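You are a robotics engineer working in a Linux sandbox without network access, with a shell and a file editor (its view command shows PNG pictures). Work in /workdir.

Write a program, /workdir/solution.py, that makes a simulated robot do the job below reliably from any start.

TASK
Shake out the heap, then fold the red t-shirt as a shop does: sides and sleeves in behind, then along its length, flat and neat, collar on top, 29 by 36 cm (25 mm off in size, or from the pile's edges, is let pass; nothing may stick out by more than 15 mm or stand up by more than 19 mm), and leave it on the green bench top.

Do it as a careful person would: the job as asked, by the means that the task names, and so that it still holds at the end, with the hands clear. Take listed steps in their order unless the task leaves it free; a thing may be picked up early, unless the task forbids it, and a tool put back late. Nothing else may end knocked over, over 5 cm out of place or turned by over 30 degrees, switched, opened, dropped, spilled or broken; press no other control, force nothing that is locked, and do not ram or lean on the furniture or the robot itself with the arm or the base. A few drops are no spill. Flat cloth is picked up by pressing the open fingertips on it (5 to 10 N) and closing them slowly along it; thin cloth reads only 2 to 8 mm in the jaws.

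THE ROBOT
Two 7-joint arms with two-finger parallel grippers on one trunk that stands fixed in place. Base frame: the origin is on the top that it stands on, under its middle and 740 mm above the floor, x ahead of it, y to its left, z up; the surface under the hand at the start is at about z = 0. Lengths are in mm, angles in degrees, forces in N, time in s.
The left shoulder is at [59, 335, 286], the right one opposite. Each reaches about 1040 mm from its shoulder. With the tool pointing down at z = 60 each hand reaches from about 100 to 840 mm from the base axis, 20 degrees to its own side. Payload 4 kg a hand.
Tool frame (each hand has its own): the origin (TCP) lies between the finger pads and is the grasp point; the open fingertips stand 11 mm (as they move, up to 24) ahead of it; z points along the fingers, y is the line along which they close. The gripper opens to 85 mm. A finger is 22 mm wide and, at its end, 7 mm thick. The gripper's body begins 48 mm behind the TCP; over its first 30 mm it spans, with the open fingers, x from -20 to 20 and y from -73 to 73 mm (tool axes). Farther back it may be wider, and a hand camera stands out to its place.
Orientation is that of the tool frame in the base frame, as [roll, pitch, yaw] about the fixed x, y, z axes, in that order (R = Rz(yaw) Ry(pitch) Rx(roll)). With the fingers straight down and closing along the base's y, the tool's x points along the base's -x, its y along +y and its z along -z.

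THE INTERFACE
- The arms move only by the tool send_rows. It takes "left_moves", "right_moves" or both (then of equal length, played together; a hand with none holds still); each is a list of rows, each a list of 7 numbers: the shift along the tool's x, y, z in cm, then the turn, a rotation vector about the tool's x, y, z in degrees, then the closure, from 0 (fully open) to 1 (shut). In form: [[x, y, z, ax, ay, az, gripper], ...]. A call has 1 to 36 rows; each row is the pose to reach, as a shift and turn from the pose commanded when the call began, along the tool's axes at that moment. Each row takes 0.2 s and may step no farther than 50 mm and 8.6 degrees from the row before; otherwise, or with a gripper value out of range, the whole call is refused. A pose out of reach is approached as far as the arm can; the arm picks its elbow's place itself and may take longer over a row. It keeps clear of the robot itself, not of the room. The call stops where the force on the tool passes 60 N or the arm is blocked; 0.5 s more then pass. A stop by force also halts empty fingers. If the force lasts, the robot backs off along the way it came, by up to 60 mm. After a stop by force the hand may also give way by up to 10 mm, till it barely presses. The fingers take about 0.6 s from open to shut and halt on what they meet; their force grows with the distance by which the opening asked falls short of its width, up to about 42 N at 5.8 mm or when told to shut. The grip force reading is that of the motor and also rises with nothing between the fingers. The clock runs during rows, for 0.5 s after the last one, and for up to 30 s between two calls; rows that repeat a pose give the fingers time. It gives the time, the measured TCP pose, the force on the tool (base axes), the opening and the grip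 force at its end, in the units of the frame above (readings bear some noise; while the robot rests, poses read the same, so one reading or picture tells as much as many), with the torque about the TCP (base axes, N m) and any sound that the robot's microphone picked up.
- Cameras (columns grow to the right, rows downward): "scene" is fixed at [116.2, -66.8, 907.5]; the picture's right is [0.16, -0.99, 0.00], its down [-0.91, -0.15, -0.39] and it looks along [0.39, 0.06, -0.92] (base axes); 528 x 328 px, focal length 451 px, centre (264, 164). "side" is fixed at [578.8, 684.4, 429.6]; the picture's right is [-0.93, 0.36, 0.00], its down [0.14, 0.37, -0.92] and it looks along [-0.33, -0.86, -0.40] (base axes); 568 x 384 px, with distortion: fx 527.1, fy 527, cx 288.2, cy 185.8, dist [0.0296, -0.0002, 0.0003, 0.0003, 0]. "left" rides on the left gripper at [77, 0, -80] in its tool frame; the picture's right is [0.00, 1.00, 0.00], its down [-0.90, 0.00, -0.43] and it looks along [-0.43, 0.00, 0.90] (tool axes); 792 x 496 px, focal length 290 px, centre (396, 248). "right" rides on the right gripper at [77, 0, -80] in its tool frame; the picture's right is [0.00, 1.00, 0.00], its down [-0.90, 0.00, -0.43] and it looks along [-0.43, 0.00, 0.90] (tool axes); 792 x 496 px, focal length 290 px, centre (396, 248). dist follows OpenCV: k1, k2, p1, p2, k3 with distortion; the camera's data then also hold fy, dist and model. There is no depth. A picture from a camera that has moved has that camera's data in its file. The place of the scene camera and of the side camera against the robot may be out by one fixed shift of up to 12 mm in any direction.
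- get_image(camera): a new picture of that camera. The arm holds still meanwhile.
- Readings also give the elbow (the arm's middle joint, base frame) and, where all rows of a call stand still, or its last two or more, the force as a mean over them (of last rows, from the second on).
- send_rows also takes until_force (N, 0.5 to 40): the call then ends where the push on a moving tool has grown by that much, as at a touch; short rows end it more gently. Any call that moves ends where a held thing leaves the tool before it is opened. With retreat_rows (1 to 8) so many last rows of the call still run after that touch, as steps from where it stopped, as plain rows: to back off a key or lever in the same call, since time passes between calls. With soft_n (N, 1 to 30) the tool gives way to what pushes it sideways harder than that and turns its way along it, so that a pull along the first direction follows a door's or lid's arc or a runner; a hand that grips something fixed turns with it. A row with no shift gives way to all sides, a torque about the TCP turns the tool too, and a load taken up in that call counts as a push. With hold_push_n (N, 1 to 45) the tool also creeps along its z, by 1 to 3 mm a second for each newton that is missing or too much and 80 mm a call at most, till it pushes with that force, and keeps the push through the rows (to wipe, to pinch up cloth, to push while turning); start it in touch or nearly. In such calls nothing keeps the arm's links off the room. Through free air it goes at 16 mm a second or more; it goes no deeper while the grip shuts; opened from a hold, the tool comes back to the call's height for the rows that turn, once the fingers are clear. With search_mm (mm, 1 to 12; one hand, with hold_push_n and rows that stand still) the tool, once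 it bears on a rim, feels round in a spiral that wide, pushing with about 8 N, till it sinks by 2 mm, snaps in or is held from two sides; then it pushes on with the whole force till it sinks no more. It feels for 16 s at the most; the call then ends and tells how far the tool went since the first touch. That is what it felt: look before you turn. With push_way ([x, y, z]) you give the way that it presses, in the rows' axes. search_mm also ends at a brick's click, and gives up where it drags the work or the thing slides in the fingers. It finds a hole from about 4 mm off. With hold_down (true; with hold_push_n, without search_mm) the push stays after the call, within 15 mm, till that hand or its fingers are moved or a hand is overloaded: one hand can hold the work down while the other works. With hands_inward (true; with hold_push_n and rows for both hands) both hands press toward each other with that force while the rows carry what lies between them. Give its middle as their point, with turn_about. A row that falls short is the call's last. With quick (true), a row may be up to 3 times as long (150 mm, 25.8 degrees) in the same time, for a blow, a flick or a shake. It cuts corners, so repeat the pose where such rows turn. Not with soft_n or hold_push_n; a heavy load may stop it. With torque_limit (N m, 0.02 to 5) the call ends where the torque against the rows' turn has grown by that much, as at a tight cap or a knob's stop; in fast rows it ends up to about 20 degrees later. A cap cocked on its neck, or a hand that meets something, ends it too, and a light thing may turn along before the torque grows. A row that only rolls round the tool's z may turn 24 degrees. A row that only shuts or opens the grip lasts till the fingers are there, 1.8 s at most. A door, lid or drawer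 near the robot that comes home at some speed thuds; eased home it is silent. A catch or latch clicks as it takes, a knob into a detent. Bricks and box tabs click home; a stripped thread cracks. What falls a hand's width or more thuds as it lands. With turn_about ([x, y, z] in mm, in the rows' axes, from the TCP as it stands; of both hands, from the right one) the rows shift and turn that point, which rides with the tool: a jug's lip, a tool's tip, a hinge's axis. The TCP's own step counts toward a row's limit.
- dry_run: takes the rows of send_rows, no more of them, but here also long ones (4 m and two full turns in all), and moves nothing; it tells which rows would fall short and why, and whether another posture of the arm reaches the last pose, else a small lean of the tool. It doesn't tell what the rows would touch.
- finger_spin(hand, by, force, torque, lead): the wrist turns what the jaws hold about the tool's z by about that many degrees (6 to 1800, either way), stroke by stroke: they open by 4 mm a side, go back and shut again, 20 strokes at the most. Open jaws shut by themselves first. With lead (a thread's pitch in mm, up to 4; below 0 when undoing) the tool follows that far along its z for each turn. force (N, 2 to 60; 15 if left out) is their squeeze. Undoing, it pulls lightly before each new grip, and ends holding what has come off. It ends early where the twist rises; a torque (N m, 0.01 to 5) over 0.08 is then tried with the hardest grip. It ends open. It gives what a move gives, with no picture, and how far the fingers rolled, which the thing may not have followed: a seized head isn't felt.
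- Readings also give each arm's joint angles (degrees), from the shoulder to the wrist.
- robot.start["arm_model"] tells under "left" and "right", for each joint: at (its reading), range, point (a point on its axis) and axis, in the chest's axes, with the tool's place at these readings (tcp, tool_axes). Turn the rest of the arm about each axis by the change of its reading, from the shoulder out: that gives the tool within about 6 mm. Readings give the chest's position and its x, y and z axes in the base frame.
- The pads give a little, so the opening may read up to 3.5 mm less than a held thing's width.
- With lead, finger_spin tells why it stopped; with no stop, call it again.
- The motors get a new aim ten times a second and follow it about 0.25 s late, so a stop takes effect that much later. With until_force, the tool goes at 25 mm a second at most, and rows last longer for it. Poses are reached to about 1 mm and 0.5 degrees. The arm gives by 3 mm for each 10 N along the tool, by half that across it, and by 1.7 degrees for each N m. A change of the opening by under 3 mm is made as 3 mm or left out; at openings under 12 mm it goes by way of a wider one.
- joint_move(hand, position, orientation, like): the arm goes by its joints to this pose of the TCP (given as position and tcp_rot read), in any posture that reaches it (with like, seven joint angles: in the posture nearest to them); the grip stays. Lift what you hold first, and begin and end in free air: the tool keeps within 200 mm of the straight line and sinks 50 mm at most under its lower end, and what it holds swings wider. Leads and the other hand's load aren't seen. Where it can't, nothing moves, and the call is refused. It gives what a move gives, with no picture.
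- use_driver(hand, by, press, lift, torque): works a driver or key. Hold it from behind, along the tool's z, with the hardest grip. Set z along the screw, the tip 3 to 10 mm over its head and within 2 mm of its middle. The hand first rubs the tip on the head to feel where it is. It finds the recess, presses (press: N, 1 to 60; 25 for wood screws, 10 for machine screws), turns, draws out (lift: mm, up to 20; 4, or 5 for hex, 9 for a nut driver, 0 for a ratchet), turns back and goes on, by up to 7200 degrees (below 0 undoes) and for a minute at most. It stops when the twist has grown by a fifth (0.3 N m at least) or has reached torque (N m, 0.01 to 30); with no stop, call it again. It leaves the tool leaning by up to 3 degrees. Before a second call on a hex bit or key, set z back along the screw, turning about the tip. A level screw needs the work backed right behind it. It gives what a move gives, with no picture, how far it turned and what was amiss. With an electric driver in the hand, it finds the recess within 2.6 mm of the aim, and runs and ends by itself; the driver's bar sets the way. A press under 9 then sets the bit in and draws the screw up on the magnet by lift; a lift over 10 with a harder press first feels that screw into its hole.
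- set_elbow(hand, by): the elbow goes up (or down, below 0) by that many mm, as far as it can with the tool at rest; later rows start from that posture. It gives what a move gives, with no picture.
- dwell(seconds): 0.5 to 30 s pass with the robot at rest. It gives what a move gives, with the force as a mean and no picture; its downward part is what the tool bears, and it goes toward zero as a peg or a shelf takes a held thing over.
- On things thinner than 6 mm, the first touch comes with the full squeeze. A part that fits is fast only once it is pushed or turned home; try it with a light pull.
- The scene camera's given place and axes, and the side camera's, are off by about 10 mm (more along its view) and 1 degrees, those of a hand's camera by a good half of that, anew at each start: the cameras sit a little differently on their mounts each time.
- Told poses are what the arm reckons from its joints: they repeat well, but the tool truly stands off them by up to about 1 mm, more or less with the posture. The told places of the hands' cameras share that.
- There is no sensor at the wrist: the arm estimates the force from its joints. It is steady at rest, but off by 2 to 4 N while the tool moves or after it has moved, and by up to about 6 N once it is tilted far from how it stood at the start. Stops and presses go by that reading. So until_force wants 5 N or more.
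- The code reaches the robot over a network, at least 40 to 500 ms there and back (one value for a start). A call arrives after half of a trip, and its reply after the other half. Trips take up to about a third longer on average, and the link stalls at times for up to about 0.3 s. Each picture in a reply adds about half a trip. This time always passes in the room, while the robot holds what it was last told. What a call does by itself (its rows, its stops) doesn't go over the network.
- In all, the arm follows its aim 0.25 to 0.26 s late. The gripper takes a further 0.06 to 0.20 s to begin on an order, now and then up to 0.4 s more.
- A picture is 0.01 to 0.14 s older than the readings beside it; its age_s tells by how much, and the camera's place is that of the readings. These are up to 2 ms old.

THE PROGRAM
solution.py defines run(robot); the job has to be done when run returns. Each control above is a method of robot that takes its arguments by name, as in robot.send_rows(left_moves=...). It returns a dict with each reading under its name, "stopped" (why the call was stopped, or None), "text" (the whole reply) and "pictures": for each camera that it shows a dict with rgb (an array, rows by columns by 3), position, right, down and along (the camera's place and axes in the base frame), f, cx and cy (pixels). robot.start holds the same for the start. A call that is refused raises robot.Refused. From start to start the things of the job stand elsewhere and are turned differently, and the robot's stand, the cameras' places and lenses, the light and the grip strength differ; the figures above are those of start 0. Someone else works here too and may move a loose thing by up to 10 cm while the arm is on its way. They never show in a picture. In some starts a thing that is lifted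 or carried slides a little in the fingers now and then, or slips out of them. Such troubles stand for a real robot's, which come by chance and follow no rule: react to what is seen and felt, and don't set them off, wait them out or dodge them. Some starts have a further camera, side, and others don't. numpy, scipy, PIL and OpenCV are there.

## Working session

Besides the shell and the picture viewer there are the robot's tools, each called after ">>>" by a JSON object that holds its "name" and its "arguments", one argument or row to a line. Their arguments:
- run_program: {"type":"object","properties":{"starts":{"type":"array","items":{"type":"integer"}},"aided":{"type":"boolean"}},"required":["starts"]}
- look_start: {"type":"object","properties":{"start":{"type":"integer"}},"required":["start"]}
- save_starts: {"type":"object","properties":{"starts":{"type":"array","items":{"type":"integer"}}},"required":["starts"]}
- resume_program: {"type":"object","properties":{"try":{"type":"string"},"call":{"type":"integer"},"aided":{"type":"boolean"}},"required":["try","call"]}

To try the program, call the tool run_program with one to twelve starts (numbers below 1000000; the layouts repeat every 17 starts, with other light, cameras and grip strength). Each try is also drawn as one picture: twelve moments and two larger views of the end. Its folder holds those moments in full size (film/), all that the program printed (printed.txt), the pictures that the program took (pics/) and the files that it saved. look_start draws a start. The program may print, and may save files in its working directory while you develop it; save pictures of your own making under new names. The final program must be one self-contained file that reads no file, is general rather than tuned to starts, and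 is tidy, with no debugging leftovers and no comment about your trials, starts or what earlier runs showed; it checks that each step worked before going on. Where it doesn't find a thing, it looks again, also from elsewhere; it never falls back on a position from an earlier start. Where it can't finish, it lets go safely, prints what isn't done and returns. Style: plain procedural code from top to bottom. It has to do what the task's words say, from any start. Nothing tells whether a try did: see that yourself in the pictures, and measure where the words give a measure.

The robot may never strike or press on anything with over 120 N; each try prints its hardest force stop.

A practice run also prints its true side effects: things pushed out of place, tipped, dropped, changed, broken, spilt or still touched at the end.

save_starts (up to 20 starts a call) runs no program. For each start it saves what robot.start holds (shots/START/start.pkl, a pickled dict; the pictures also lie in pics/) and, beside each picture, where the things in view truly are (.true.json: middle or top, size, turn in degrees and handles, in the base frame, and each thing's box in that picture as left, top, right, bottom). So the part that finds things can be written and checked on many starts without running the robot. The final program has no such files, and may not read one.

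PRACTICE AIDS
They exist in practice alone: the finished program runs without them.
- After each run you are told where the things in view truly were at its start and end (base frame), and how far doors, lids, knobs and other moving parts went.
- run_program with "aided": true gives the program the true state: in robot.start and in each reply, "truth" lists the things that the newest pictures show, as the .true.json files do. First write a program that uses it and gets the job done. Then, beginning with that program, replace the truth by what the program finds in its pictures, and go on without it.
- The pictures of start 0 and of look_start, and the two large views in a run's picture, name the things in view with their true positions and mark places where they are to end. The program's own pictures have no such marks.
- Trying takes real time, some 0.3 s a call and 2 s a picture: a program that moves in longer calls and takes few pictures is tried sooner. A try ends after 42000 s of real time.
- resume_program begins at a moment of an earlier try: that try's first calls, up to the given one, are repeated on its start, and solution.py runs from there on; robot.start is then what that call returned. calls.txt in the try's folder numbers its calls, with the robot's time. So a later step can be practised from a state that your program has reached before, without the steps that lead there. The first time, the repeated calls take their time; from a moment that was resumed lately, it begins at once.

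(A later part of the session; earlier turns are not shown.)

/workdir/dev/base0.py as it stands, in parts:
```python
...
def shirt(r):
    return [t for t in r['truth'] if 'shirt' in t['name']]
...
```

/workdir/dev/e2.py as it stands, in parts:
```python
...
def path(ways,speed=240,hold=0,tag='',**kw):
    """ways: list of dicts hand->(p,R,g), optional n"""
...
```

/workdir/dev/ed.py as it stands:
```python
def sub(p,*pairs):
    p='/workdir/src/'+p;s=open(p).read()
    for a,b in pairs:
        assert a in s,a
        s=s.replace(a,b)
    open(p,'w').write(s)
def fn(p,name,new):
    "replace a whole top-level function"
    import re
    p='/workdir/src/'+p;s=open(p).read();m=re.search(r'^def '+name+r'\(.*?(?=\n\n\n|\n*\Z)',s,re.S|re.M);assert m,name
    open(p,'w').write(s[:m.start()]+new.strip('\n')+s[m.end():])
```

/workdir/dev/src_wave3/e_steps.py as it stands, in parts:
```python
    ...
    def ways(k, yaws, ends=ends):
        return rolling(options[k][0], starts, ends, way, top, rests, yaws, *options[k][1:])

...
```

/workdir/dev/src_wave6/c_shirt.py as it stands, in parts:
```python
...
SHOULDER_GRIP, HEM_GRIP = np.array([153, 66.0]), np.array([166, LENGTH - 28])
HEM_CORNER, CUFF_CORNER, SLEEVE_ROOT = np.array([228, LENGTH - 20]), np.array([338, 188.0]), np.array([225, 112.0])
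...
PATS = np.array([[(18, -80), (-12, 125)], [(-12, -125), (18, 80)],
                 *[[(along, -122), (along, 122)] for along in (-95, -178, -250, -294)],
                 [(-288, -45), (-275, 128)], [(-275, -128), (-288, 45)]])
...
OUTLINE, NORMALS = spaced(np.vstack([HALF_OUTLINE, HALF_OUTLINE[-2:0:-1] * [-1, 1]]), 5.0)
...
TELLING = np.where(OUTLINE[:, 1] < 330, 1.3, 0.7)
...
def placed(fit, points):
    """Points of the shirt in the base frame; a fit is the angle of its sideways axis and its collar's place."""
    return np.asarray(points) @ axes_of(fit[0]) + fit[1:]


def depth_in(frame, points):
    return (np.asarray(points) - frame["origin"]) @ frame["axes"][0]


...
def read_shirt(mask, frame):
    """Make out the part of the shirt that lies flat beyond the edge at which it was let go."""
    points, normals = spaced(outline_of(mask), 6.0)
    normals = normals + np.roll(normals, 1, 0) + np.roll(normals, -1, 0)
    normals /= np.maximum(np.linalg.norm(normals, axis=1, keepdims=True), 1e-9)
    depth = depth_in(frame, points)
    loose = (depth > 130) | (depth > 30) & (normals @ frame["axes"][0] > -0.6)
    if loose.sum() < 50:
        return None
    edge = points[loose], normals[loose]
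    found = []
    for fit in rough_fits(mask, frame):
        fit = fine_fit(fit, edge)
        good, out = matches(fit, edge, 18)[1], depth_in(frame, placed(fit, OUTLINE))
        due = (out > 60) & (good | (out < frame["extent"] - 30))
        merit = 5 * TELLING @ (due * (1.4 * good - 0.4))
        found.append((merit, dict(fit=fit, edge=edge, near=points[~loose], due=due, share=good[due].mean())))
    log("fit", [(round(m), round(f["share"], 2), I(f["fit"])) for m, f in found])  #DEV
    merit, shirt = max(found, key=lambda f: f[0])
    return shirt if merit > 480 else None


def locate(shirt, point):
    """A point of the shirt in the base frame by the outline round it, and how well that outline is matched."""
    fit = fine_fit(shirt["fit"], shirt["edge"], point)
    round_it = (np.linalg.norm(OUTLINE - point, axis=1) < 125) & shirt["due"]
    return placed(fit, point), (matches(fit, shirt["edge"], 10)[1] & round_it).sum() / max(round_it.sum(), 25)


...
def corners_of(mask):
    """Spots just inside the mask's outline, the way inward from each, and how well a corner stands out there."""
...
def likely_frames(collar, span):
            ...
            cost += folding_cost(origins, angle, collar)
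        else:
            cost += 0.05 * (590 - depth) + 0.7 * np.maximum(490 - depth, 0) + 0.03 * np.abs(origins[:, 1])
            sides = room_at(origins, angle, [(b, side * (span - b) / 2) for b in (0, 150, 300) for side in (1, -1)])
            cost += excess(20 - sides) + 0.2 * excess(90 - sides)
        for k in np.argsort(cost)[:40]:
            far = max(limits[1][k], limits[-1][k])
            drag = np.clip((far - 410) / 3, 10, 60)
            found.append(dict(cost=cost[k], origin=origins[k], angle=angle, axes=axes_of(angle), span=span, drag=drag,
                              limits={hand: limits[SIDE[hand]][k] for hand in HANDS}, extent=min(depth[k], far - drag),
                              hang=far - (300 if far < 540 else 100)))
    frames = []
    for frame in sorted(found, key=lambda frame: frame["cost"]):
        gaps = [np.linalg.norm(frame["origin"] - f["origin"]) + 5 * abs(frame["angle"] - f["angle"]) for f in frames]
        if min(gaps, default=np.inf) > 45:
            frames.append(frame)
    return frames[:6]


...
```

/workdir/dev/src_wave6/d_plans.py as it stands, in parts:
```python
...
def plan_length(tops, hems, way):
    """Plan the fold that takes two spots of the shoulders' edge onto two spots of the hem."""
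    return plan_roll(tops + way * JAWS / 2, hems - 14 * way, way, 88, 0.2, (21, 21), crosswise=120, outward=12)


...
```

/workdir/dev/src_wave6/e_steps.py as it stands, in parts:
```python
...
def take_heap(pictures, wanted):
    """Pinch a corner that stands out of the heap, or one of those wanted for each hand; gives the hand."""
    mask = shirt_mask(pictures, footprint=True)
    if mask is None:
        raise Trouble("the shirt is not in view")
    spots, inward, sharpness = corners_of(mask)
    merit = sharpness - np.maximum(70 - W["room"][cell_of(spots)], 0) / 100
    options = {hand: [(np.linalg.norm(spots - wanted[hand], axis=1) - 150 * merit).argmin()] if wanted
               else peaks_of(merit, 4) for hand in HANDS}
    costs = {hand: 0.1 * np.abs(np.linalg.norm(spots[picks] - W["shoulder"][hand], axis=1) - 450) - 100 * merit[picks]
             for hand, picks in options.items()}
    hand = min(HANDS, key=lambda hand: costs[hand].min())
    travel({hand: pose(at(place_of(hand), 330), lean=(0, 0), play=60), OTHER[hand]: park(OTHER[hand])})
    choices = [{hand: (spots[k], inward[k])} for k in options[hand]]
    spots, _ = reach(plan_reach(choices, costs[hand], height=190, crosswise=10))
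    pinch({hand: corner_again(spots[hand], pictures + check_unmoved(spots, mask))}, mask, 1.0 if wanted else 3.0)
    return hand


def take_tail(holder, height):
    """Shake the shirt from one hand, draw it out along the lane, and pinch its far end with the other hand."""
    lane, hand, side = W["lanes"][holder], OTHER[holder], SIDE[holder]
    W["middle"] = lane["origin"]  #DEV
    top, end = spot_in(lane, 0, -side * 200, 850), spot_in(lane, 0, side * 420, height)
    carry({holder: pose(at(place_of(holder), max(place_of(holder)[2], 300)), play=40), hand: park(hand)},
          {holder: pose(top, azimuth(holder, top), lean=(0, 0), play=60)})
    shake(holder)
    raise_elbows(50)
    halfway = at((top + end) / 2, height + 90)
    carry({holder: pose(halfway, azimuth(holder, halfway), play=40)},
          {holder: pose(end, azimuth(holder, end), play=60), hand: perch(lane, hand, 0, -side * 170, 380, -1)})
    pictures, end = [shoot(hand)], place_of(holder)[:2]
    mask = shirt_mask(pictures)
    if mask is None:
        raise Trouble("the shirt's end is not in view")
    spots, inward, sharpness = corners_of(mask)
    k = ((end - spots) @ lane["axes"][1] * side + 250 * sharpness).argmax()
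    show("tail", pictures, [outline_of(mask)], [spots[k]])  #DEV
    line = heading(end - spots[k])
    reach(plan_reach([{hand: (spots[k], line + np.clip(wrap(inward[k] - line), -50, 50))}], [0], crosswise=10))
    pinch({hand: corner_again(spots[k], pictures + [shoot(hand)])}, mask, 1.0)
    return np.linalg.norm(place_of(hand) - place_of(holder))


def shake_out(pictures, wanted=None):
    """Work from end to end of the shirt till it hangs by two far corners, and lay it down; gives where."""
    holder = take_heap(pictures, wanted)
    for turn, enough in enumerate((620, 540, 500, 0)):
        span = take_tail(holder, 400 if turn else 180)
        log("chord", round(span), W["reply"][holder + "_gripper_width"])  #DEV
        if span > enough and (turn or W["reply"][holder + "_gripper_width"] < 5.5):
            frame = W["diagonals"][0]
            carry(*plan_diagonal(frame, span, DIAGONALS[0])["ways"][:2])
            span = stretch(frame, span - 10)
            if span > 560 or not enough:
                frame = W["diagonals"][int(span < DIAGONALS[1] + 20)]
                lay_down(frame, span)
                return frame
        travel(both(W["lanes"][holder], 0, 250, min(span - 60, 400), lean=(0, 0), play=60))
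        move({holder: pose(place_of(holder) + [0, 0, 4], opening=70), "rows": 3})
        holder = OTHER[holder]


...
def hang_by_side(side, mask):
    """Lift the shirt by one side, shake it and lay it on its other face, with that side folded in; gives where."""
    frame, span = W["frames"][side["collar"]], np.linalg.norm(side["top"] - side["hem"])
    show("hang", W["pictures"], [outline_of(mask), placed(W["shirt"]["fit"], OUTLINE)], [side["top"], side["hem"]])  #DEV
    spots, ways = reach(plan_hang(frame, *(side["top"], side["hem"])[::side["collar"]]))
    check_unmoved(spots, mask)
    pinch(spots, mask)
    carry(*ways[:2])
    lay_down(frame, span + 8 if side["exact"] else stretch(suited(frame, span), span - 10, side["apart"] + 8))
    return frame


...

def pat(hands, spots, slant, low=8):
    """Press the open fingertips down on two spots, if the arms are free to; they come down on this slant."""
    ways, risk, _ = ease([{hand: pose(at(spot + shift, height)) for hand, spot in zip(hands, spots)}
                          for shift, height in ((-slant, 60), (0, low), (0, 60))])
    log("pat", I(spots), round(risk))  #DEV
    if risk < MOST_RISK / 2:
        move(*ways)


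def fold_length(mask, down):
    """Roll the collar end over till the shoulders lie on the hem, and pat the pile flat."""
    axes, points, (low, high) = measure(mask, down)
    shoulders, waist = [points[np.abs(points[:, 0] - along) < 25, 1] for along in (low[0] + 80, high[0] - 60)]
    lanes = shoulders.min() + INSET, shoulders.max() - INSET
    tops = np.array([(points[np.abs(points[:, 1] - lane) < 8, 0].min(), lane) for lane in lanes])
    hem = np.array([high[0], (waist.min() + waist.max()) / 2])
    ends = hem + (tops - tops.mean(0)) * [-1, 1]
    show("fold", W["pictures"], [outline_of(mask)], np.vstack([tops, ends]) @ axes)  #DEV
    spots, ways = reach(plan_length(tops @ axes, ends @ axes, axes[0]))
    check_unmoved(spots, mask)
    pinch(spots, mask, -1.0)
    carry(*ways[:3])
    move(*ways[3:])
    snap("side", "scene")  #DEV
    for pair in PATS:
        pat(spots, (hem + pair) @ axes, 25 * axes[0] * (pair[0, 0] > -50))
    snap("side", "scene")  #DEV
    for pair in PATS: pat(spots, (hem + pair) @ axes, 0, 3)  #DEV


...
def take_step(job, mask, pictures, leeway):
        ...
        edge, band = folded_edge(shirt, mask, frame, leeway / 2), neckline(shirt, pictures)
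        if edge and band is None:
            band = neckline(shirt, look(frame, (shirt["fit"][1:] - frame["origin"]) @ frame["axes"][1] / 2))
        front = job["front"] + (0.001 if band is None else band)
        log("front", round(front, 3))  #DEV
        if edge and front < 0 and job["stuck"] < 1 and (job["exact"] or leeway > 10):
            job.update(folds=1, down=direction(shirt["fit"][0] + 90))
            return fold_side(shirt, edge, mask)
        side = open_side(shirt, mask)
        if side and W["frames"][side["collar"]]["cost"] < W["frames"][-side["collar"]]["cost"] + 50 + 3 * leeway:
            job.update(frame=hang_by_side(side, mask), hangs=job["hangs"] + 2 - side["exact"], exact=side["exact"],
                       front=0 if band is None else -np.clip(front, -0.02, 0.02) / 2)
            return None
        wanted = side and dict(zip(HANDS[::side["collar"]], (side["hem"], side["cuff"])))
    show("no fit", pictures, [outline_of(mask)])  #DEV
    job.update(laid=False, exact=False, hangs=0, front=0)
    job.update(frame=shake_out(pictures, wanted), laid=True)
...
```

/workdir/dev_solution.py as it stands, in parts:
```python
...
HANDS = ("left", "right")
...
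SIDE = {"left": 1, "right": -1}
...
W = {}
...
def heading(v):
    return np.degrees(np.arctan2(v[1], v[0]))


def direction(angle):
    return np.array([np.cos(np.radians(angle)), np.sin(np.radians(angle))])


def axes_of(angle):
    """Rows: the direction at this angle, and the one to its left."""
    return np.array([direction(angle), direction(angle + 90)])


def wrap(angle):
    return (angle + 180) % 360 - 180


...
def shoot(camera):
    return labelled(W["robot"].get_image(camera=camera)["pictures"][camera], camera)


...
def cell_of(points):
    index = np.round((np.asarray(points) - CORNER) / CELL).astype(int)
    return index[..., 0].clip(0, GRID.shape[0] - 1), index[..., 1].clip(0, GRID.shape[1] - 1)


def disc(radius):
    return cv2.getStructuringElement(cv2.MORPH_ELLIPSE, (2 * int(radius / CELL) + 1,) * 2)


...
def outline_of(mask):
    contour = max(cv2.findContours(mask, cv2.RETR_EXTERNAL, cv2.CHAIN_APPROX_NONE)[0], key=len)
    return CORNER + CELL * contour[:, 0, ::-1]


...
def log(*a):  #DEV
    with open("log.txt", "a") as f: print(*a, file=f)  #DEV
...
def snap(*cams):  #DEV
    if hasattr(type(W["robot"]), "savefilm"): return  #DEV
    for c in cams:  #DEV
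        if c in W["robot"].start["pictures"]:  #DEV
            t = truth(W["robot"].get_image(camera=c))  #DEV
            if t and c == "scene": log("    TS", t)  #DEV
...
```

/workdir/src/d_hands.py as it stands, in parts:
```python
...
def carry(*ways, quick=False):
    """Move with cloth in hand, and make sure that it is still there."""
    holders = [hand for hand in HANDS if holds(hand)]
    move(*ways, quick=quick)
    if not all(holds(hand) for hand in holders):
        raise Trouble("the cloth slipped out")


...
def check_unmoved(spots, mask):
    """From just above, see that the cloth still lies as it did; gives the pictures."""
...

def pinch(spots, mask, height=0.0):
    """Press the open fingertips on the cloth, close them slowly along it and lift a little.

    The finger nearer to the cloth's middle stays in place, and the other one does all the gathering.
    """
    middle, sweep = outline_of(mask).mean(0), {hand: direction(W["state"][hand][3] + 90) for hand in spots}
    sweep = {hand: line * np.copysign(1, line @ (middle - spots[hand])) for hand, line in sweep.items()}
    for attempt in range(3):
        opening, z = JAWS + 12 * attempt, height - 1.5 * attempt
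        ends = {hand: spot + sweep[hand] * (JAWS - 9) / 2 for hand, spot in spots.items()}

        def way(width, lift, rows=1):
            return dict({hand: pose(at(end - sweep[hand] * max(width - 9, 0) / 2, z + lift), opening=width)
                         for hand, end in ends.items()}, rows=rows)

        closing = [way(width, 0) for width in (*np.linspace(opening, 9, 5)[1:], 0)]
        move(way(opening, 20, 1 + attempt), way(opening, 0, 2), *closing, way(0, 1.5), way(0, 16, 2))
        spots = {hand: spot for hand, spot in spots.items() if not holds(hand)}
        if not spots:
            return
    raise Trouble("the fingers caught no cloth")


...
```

```bash
cd /workdir && sed -n 305,346p src/a_motion.py; grep -n "def pinch" -A32 dev/src_wave5/d_hands.py; grep -n "pinch(" dev/src_wave5/*.py; cat dev/ed.py; cat dev/dv.py; cat dev/m2.sh
```

```text
    ways = [dict(way, eased=True, **dict(zip(HANDS, np.c_[state, [0, 0]]))) for way, state in zip(ways, varied[1:])]
    return ways, faults.max(0).sum(), np.linalg.norm(strain)


def choose(plans, costs=0):
    """The best of several lists of ways: its index, its eased ways, its risk and how awkward it is."""
    traces = [trace(ways) for ways in plans]
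    lengths = np.array([len(rows) for rows in traces])
    faults = rehearse(np.array([rows[np.minimum(np.arange(lengths.max()), len(rows) - 1)] for rows in traces]))
    costs, found = lengths / 2 + costs, []
    for k in np.argsort(costs + np.sqrt((faults ** 2).sum((1, 2))) / 3)[:8]:
        ways, risk, strain = ease(plans[k])
        found.append(dict(index=k, ways=ways, risk=risk, bother=4 * max(risk - 3, 0) + 2 * strain))
        if risk < 5 and strain < 6:
            break
    log("choose of", len(plans), [(int(f["index"]), round(f["bother"]), round(f["risk"])) for f in found], why(min(found, key=lambda plan: costs[plan["index"]] + plan["bother"])["ways"]))  #DEV
    return min(found, key=lambda plan: (plan["risk"] > MOST_RISK - 4, costs[plan["index"]] + plan["bother"]))


def play(rows, **options):
    """Send a trace; it is trouble if it doesn't run to its end."""
    hands = [k for k, hand in enumerate(HANDS) if not np.allclose(rows[:, k], W["state"][hand])]
    for first in range(0, len(rows) if hands else 0, 36):
        call, ends = {}, {}
        for k in hands:
            hand, states = HANDS[k], rows[first:first + 36, k]
            places, turns = tool_poses(hand, np.vstack([W["state"][hand], states]))
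            back = turns[0].inv()
            call[hand + "_moves"] = np.c_[back.apply(places[1:] - places[0]) / 10,
                                          (back * turns[1:]).as_rotvec(degrees=True),
                                          np.clip(1 - states[:, 4] / 85, 0, 1)].tolist()
            ends[hand] = states[-1].copy(), places[-1]
        reply = W["reply"] = W["robot"].send_rows(**call, **options)
        missed = 0
        for hand, (state, place) in ends.items():
            if not reply["stopped"]:
                W["state"][hand] = state
            elif reply[hand + "_gripper_width"] > 16 or W["state"][hand][4] > 0:
                W["state"][hand][4] = min(reply[hand + "_gripper_width"], 85)
            miss = np.linalg.norm(place - reply[hand + "_position"])
            missed = max(missed, miss)
            if reply["stopped"] or miss > 15 or miss > 5 and state[2] > 100 and state[4] > 0:
115:def pinch(spots, height=0.0, toward=(0, 0)):
116-    """Press the open fingertips on the cloth, close them slowly along it and lift a little.
117-
118-    With toward, the finger on that side stays in place and the other one does all the gathering.
119-    """
120-    sweep = {hand: direction(W["state"][hand][3] + 90) for hand in spots}
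121-    sweep = {hand: line * (line @ toward) for hand, line in sweep.items()}
122-    for attempt in range(3):
123-        opening, z = JAWS + 12 * attempt, height - 1.5 * attempt
124-        ends = {hand: spot + sweep[hand] * (JAWS - 9) / 2 for hand, spot in spots.items()}
125-
126-        def way(width, lift, rows=1):
127-            return dict({hand: pose(at(end - sweep[hand] * max(width - 9, 0) / 2, z + lift), opening=width)
128-                         for hand, end in ends.items()}, rows=rows)
129-
130-        closing = [way(width, 0) for width in (*np.linspace(opening, 9, 5)[1:], 0)]
131-        move(way(opening, 20, 1 + attempt), way(opening, 0, 2), *closing, way(0, 1.5), way(0, 16, 2))
132-        spots = {hand: spot for hand, spot in spots.items() if not holds(hand)}
133-        if not spots:
134-            return
135-    raise Trouble("the fingers caught no cloth")
136-
137-
138-def shake(*hands):
139-    tops = {hand: place_of(hand) for hand in hands}
140-    carry(*[dict({hand: pose(top - [0, 0, dip]) for hand, top in tops.items()}, speed=600)
141-            for dip in (110, 0, 110, 0, 0, 0)], quick=True)
142-
143-
144-def stretch(frame, span):
145-    """Draw the hands apart till the cloth between them is taut; gives the span at which it just isn't."""
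146-    def pull():
147-        return np.subtract(W["reply"]["right_force"], W["reply"]["left_force"])[:2] @ frame["axes"][1]
dev/src_wave5/d_hands.py:115:def pinch(spots, height=0.0, toward=(0, 0)):
dev/src_wave5/e_steps.py:33:    pinch({hand: corner_again(spots[hand], pictures + check_unmoved(spots, mask))}, 1.0 if wanted else 3.0)
dev/src_wave5/e_steps.py:58:    pinch({hand: corner_again(spots[k], pictures + [shoot(hand)])}, 1.0)
dev/src_wave5/e_steps.py:113:    pinch(spots)
dev/src_wave5/e_steps.py:148:    pinch(spots, 0, way)
dev/src_wave5/e_steps.py:190:    pinch(spots, 0, axes[0])
def sub(p,*pairs):
    p='/workdir/src/'+p;s=open(p).read()
    for a,b in pairs:
        assert a in s,a
        s=s.replace(a,b)
    open(p,'w').write(s)
def fn(p,name,new):
    "replace a whole top-level function"
    import re
    p='/workdir/src/'+p;s=open(p).read();m=re.search(r'^def '+name+r'\(.*?(?=\n\n\n|\n*\Z)',s,re.S|re.M);assert m,name
    open(p,'w').write(s[:m.start()]+new.strip('\n')+s[m.end():])
# view dataset states with the present logic
import sys; sys.path.insert(0,'/workdir/dev')
from t10 import *
D=pickle.load(open('/workdir/loc/ds.pkl','rb'))
def use(d):
    S.W.update(room=d['room'].astype(np.float32),bench=d['bench'],frames=d['frames']);S.log=lambda *a:None
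    return np.unpackbits(d['mask'])[:700*1100].reshape(700,1100)
def draw(d,lines=(),dots=(),txt='',tdots=True):
    im=cv2.imdecode(d['top'],1);im=np.uint8(np.clip(im*1.3,0,255));f=d['frame'];s=2.5
    u,v=np.meshgrid(np.arange(400),np.arange(260));pts=f['origin']+np.dstack([600-v*s,500-u*s])@f['axes'];c=((pts-S.CORNER)/S.CELL).astype(np.float32)
    im=np.ascontiguousarray(cv2.remap(im,c[...,1],c[...,0],1)[:,:,::-1])
    px=lambda p:np.round(([600,500]-(np.asarray(p)[...,:2]-f['origin'])@f['axes'].T)[...,::-1]/s).astype(np.int32)
    for l,col in zip(lines,[(255,255,0),(0,255,255),(255,255,255)]):
        if l is not None:cv2.polylines(im,[px(l)],True,col)
    for p in dots:cv2.circle(im,tuple(px(p).tolist()),4,(255,255,255),2)
    if tdots:
        for p,t in zip(d['T']['own_corners']+[d['T']['neck']],'hHsSn'):cv2.putText(im,t,tuple((px(p)+[-4,4]).tolist()),0,.45,(255,80,0),2)
    cv2.putText(im,d['name']+' '+txt,(2,12),0,.42,(255,255,255));return im
def sheet(ims,cols=5,out='/workdir/v/a.png'):
    ims=ims+[ims[0]*0]*(-len(ims)%cols);cv2.imwrite(out,np.vstack([np.hstack(ims[i:i+cols]) for i in range(0,len(ims),cols)]))
if __name__=='__main__':
    ims=[]
    for d in D:
        m=use(d);sh=S.read_shirt(m,d['frame']);fl=None;side=None
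        if sh:
            side=S.open_side(sh,m);f=d['frame'];o=S.placed(sh['fit'],S.OUTLINE);dep=S.depth_in(f,o)-np.median(S.depth_in(f,sh['near']))
            fl=(o-2*dep[:,None]*f['axes'][0])[dep<0];fl=fl if len(fl)>2 else None
        ims.append(draw(d,[S.placed(sh['fit'],S.OUTLINE),fl] if sh else [],[side['top'],side['hem']] if side else [],f"c{d['frame']['collar']} "+(f"{sh['share']:.2f} {'exact' if side and side['exact'] else ''}" if sh else 'nofit')))
    for i in range(0,len(ims),30):sheet(ims[i:i+30],5,f'/workdir/v/d{i//30}.png')
#!/bin/bash
# m2.sh "layout seed" ... : run mocks two at a time, print short logs
cd /workdir; ./build.sh
printf '%s\n' "$@" | xargs -P2 -I{} sh -c 'set -- {}; OMP_NUM_THREADS=1 OPENBLAS_NUM_THREADS=1 python3 dev/mock.py dev_solution.py $1 $2 > loc/o_$1_$2.txt 2>&1'
for a in "$@"; do set -- $a; echo "######## $a"; grep -E '^(frame|joint_move|=====|TROUBLE|chord|fit|edge|side|strip|pile|front|TRIAL|pat |risk [0-9][0-9])' loc/$1_$2/log.txt | grep -v ^neck | cut -c1-${W:-150} | head -${N:-32}; grep -v holds loc/o_$1_$2.txt; done
```

```bash
cd /workdir && cat dev/ds.py; ls runs | tail -20
```

```text
# dataset of real laid states -> /workdir/loc/ds.pkl
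import sys; sys.path.insert(0,'/workdir/dev')
from t10 import *
out=[]
for run in sorted(r.split('/')[-1] for r in glob.glob('/workdir/runs/01[678]_*')):
    P,L=setup(run);F=[]
    for c,d,l in re.findall(r'^frame (-?\d) (\{.*\}) (\[.*\])',L,re.M):
        d=ast.literal_eval(d);d.update(origin=np.array(d['origin'],float),axes=S.axes_of(d['angle']),collar=int(c));F.append(d)
    ks=sorted(P);scene=sorted(int(f.split('/')[-1][:3]) for f in glob.glob(f'/workdir/runs/{run}/pics/*_scene.png'))
    looks=[]
    for k in scene:
        j=[a for a in ks if k-5<a<k]
        if k>0 and len(j)>=2 and P[j[-1]]['position'][2]>300:looks.append((k,[P[j[-2]],P[j[-1]]]))
    lines=L.split('\n');marks=[];hands=None;T=None;kind=None
    for i,l in enumerate(lines):
        if l.startswith('#lay_down') and lines[i+1].startswith('    l [') and lines[i+2].startswith('    r ['):
            h=[np.array(ast.literal_eval(re.search(r'\[.*?\]',x).group(0))) for x in lines[i+1:i+3]]
            if h[0][2]<200:hands=h
        if l.startswith('#shake_out'):kind=0
        if l.startswith('#hang_by_side'):kind=1
        if l.startswith('    TS'):
            T=ast.literal_eval(l[7:])
            if lines[i+1].startswith('====='):marks.append((lines[i+1],hands,T,kind))
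    print(run,len(looks),len(marks))
    for (k,pp),(l,h,T,kind) in zip(looks,marks):
        if "'folds': 0" not in l or h is None:continue
        f=min([f for f in F if abs(f['collar'])==kind],key=lambda f:sum(abs(S.depth_in(f,x[:2])-10) for x in h)+.02*abs((h[0][:2]+h[1][:2])/2-f['origin']).sum())
        m=S.shirt_mask(pp);im=S.topview(pp)
        out.append(dict(name=f"{run[2]}_{run[9:]}@{float(l.split()[-1]):.0f}",run=run,k=k,frame=f,mask=np.packbits(m),top=cv2.imencode('.jpg',im)[1],T=T,hands=h,room=S.W['room'].astype(np.int16),bench=S.W['bench'],frames={f['collar']:f for f in F if f['collar']}))
pickle.dump(out,open('/workdir/loc/ds.pkl','wb'));print(len(out))
014_start7
014_start9
016_start105
016_start106
016_start115
016_start116
016_start34
016_start40
017_start109
017_start114
017_start120
017_start122
017_start132
017_start133
018_start119
018_start123
018_start125
018_start137
018_start139
018_start150
```

```bash
cd /workdir && cat > /tmp/e1.py <<'EOF'
import sys; sys.path.insert(0,'/workdir/dev')
from ed import *
sub('d_hands.py',
('''def pinch(spots, mask, height=0.0):''','''def pinch(spots, height=0.0, toward=(0, 0)):'''),
('''    The finger nearer to the cloth's middle stays in place, and the other one does all the gathering.
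    """
    middle, sweep = outline_of(mask).mean(0), {hand: direction(W["state"][hand][3] + 90) for hand in spots}
    sweep = {hand: line * np.copysign(1, line @ (middle - spots[hand])) for hand, line in sweep.items()}
''','''    With toward, the finger on that side stays in place and the other one does all the gathering.
    """
    sweep = {hand: direction(W["state"][hand][3] + 90) for hand in spots}
    sweep = {hand: line * (line @ toward) for hand, line in sweep.items()}
'''))
sub('e_steps.py',
('check_unmoved(spots, mask))}, mask, 1.0 if','check_unmoved(spots, mask))}, 1.0 if'),
('[shoot(hand)])}, mask, 1.0)','[shoot(hand)])}, 1.0)'),
('''    pinch(spots, mask)
    carry(*ways[:2])''','''    pinch(spots)
    carry(*ways[:2])'''),
('''    pinch(spots, mask)
    carry(*ways[:3])''','''    pinch(spots, 0, way)
    carry(*ways[:3])'''),
('pinch(spots, mask, -1.0)','pinch(spots, -1.0, axes[0])'),
('for turn, enough in enumerate((620, 540, 500, 0)):','for turn, enough in list(enumerate((620, 540, 500, 0)))[bool(wanted):]:'),
('side = open_side(shirt, mask)','side = open_side(shirt, mask, frame)'),
('''    snap("side", "scene")  #DEV
    for pair in PATS:
        pat(spots, (hem + pair) @ axes, 25 * axes[0] * (pair[0, 0] > -50))
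    snap("side", "scene")  #DEV
    for pair in PATS: pat(spots, (hem + pair) @ axes, 0, 3)  #DEV
''','''    for pair in PATS:
        pat(spots, (hem + pair) @ axes, 8, 25 * axes[0] * (pair[0, 0] > -50))
    for pair in PATS:
        pat(spots, (hem + pair) @ axes, 3)
'''),
('def pat(hands, spots, slant, low=8):','def pat(hands, spots, low, slant=0):'),
)
fn('e_steps.py','open_side','''
def side_grips(shirt, mask, frame, side):
    """Where to take one side of the shirt by its top and by its hem. For each: the spot, the point of the shirt that
    this is, how well it is made out, and whether it lies clear of the part that fell over as the shirt was let go."""
    spots, _, sharpness = corners_of(mask)
    inner, whole = cv2.erode(mask, disc(8)), placed(shirt["fit"], OUTLINE).astype(np.float32)
    fold = np.median(depth_in(frame, shirt["near"]))

    def clearance(spot):
        return -cv2.pointPolygonTest(whole, tuple(spot - 2 * (depth_in(frame, spot) - fold) * frame["axes"][0]), True)

    def by_outline(point, margin):
        spot, seen = locate(shirt, point * [side, 1])
        return dict(spot=spot, point=point, seen=seen * inner[cell_of(spot)], clear=clearance(spot) > margin)

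    def by_corner(point):
        apart = np.linalg.norm(spots - placed(shirt["fit"], point * [side, 1]), axis=1)
        spot = spots[np.argmin(apart - 150 * sharpness)]
        near = depth_in(frame, spot) < 90
        return dict(spot=spot, point=point, seen=0, clear=near or clearance(spot) > 0, near=near)

    top, cuff, hem = by_outline(SHOULDER_GRIP, 12), by_corner(CUFF_CORNER), by_outline(HEM_GRIP, 12)
    if top["seen"] <= 0.5 or not top["clear"] and cuff["near"]:
        top = cuff
    elif not top["clear"]:
        farther = [by_outline(point, 25) for point in np.linspace(SLEEVE_ROOT, CUFF_CORNER, 4)]
        top = next((grip for grip in farther if grip["clear"] and grip["seen"] > 0.5), top)
    return top, hem if hem["seen"] > 0.5 and hem["clear"] else by_corner(HEM_CORNER), cuff["spot"]


def open_side(shirt, mask, frame):
    """The side, if any, by which the shirt is best lifted: the grips at its top and hem, how far apart they are in
    the cloth, where the collar will then lie, and whether they are on the line of the fold."""
    options = []
    for side in (1, -1):
        top, hem, cuff = side_grips(shirt, mask, frame, side)
        line, clear = hem["spot"] - top["spot"], top["clear"] and hem["clear"]
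        turn = abs(wrap(W["frames"][-side]["angle"] + 90 - heading(line * side)))
        exact = top["point"] is SHOULDER_GRIP and hem["point"] is HEM_GRIP and clear and shirt["share"] > 0.75
        log("side", side, round(top["seen"], 2), round(hem["seen"], 2), top["point"], top["clear"], hem["clear"], "turn", round(turn))  #DEV
        if np.linalg.norm(line) > 300 and turn < 125 and (not frame["collar"] or clear and top["seen"]):
            options.append(dict(top=top["spot"], hem=hem["spot"], cuff=cuff, collar=-side, exact=exact,
                                apart=np.linalg.norm(top["point"] - hem["point"]),
                                merit=top["seen"] + hem["seen"] + clear - turn / 150))
    return max(options, key=lambda option: option["merit"], default=None)
''')
sub('c_shirt.py',
('''    if loose.sum() < 50:
''','''    if min(loose.sum(), (~loose).sum()) < 50:
'''),
('''        merit = 5 * TELLING @ (due * (1.4 * good - 0.4))
''','''        turned_round = frame["collar"] * direction(fit[0] + 90) @ frame["axes"][1] > 0
        merit = 5 * TELLING @ (due * (1.4 * good - 0.4)) - 350 * turned_round
'''),
('''            found.append(dict(cost=cost[k], origin=origins[k], angle=angle, axes=axes_of(angle), span=span, drag=drag,
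                              limits={hand: limits[SIDE[hand]][k] for hand in HANDS}, extent=min(depth[k], far - drag),
                              hang=far - (300 if far < 540 else 100)))
''','''            found.append(dict(cost=cost[k], origin=origins[k], angle=angle, axes=axes_of(angle), span=span, drag=drag,
                              limits={hand: limits[SIDE[hand]][k] for hand in HANDS}, extent=min(depth[k], far - drag),
                              hang=far - (300 if far < 540 else 100), collar=collar))
'''))
sub('d_plans.py',('crosswise=120','crosswise=200'))
EOF
python3 /tmp/e1.py && ./build.sh && sed -i 's/S.open_side(sh,m)/S.open_side(sh,m,d["frame"])/' dev/dv.py && time OMP_NUM_THREADS=1 python3 dev/dv.py
```

```text
real	0m33.142s
user	0m29.887s
sys	0m1.126s
```

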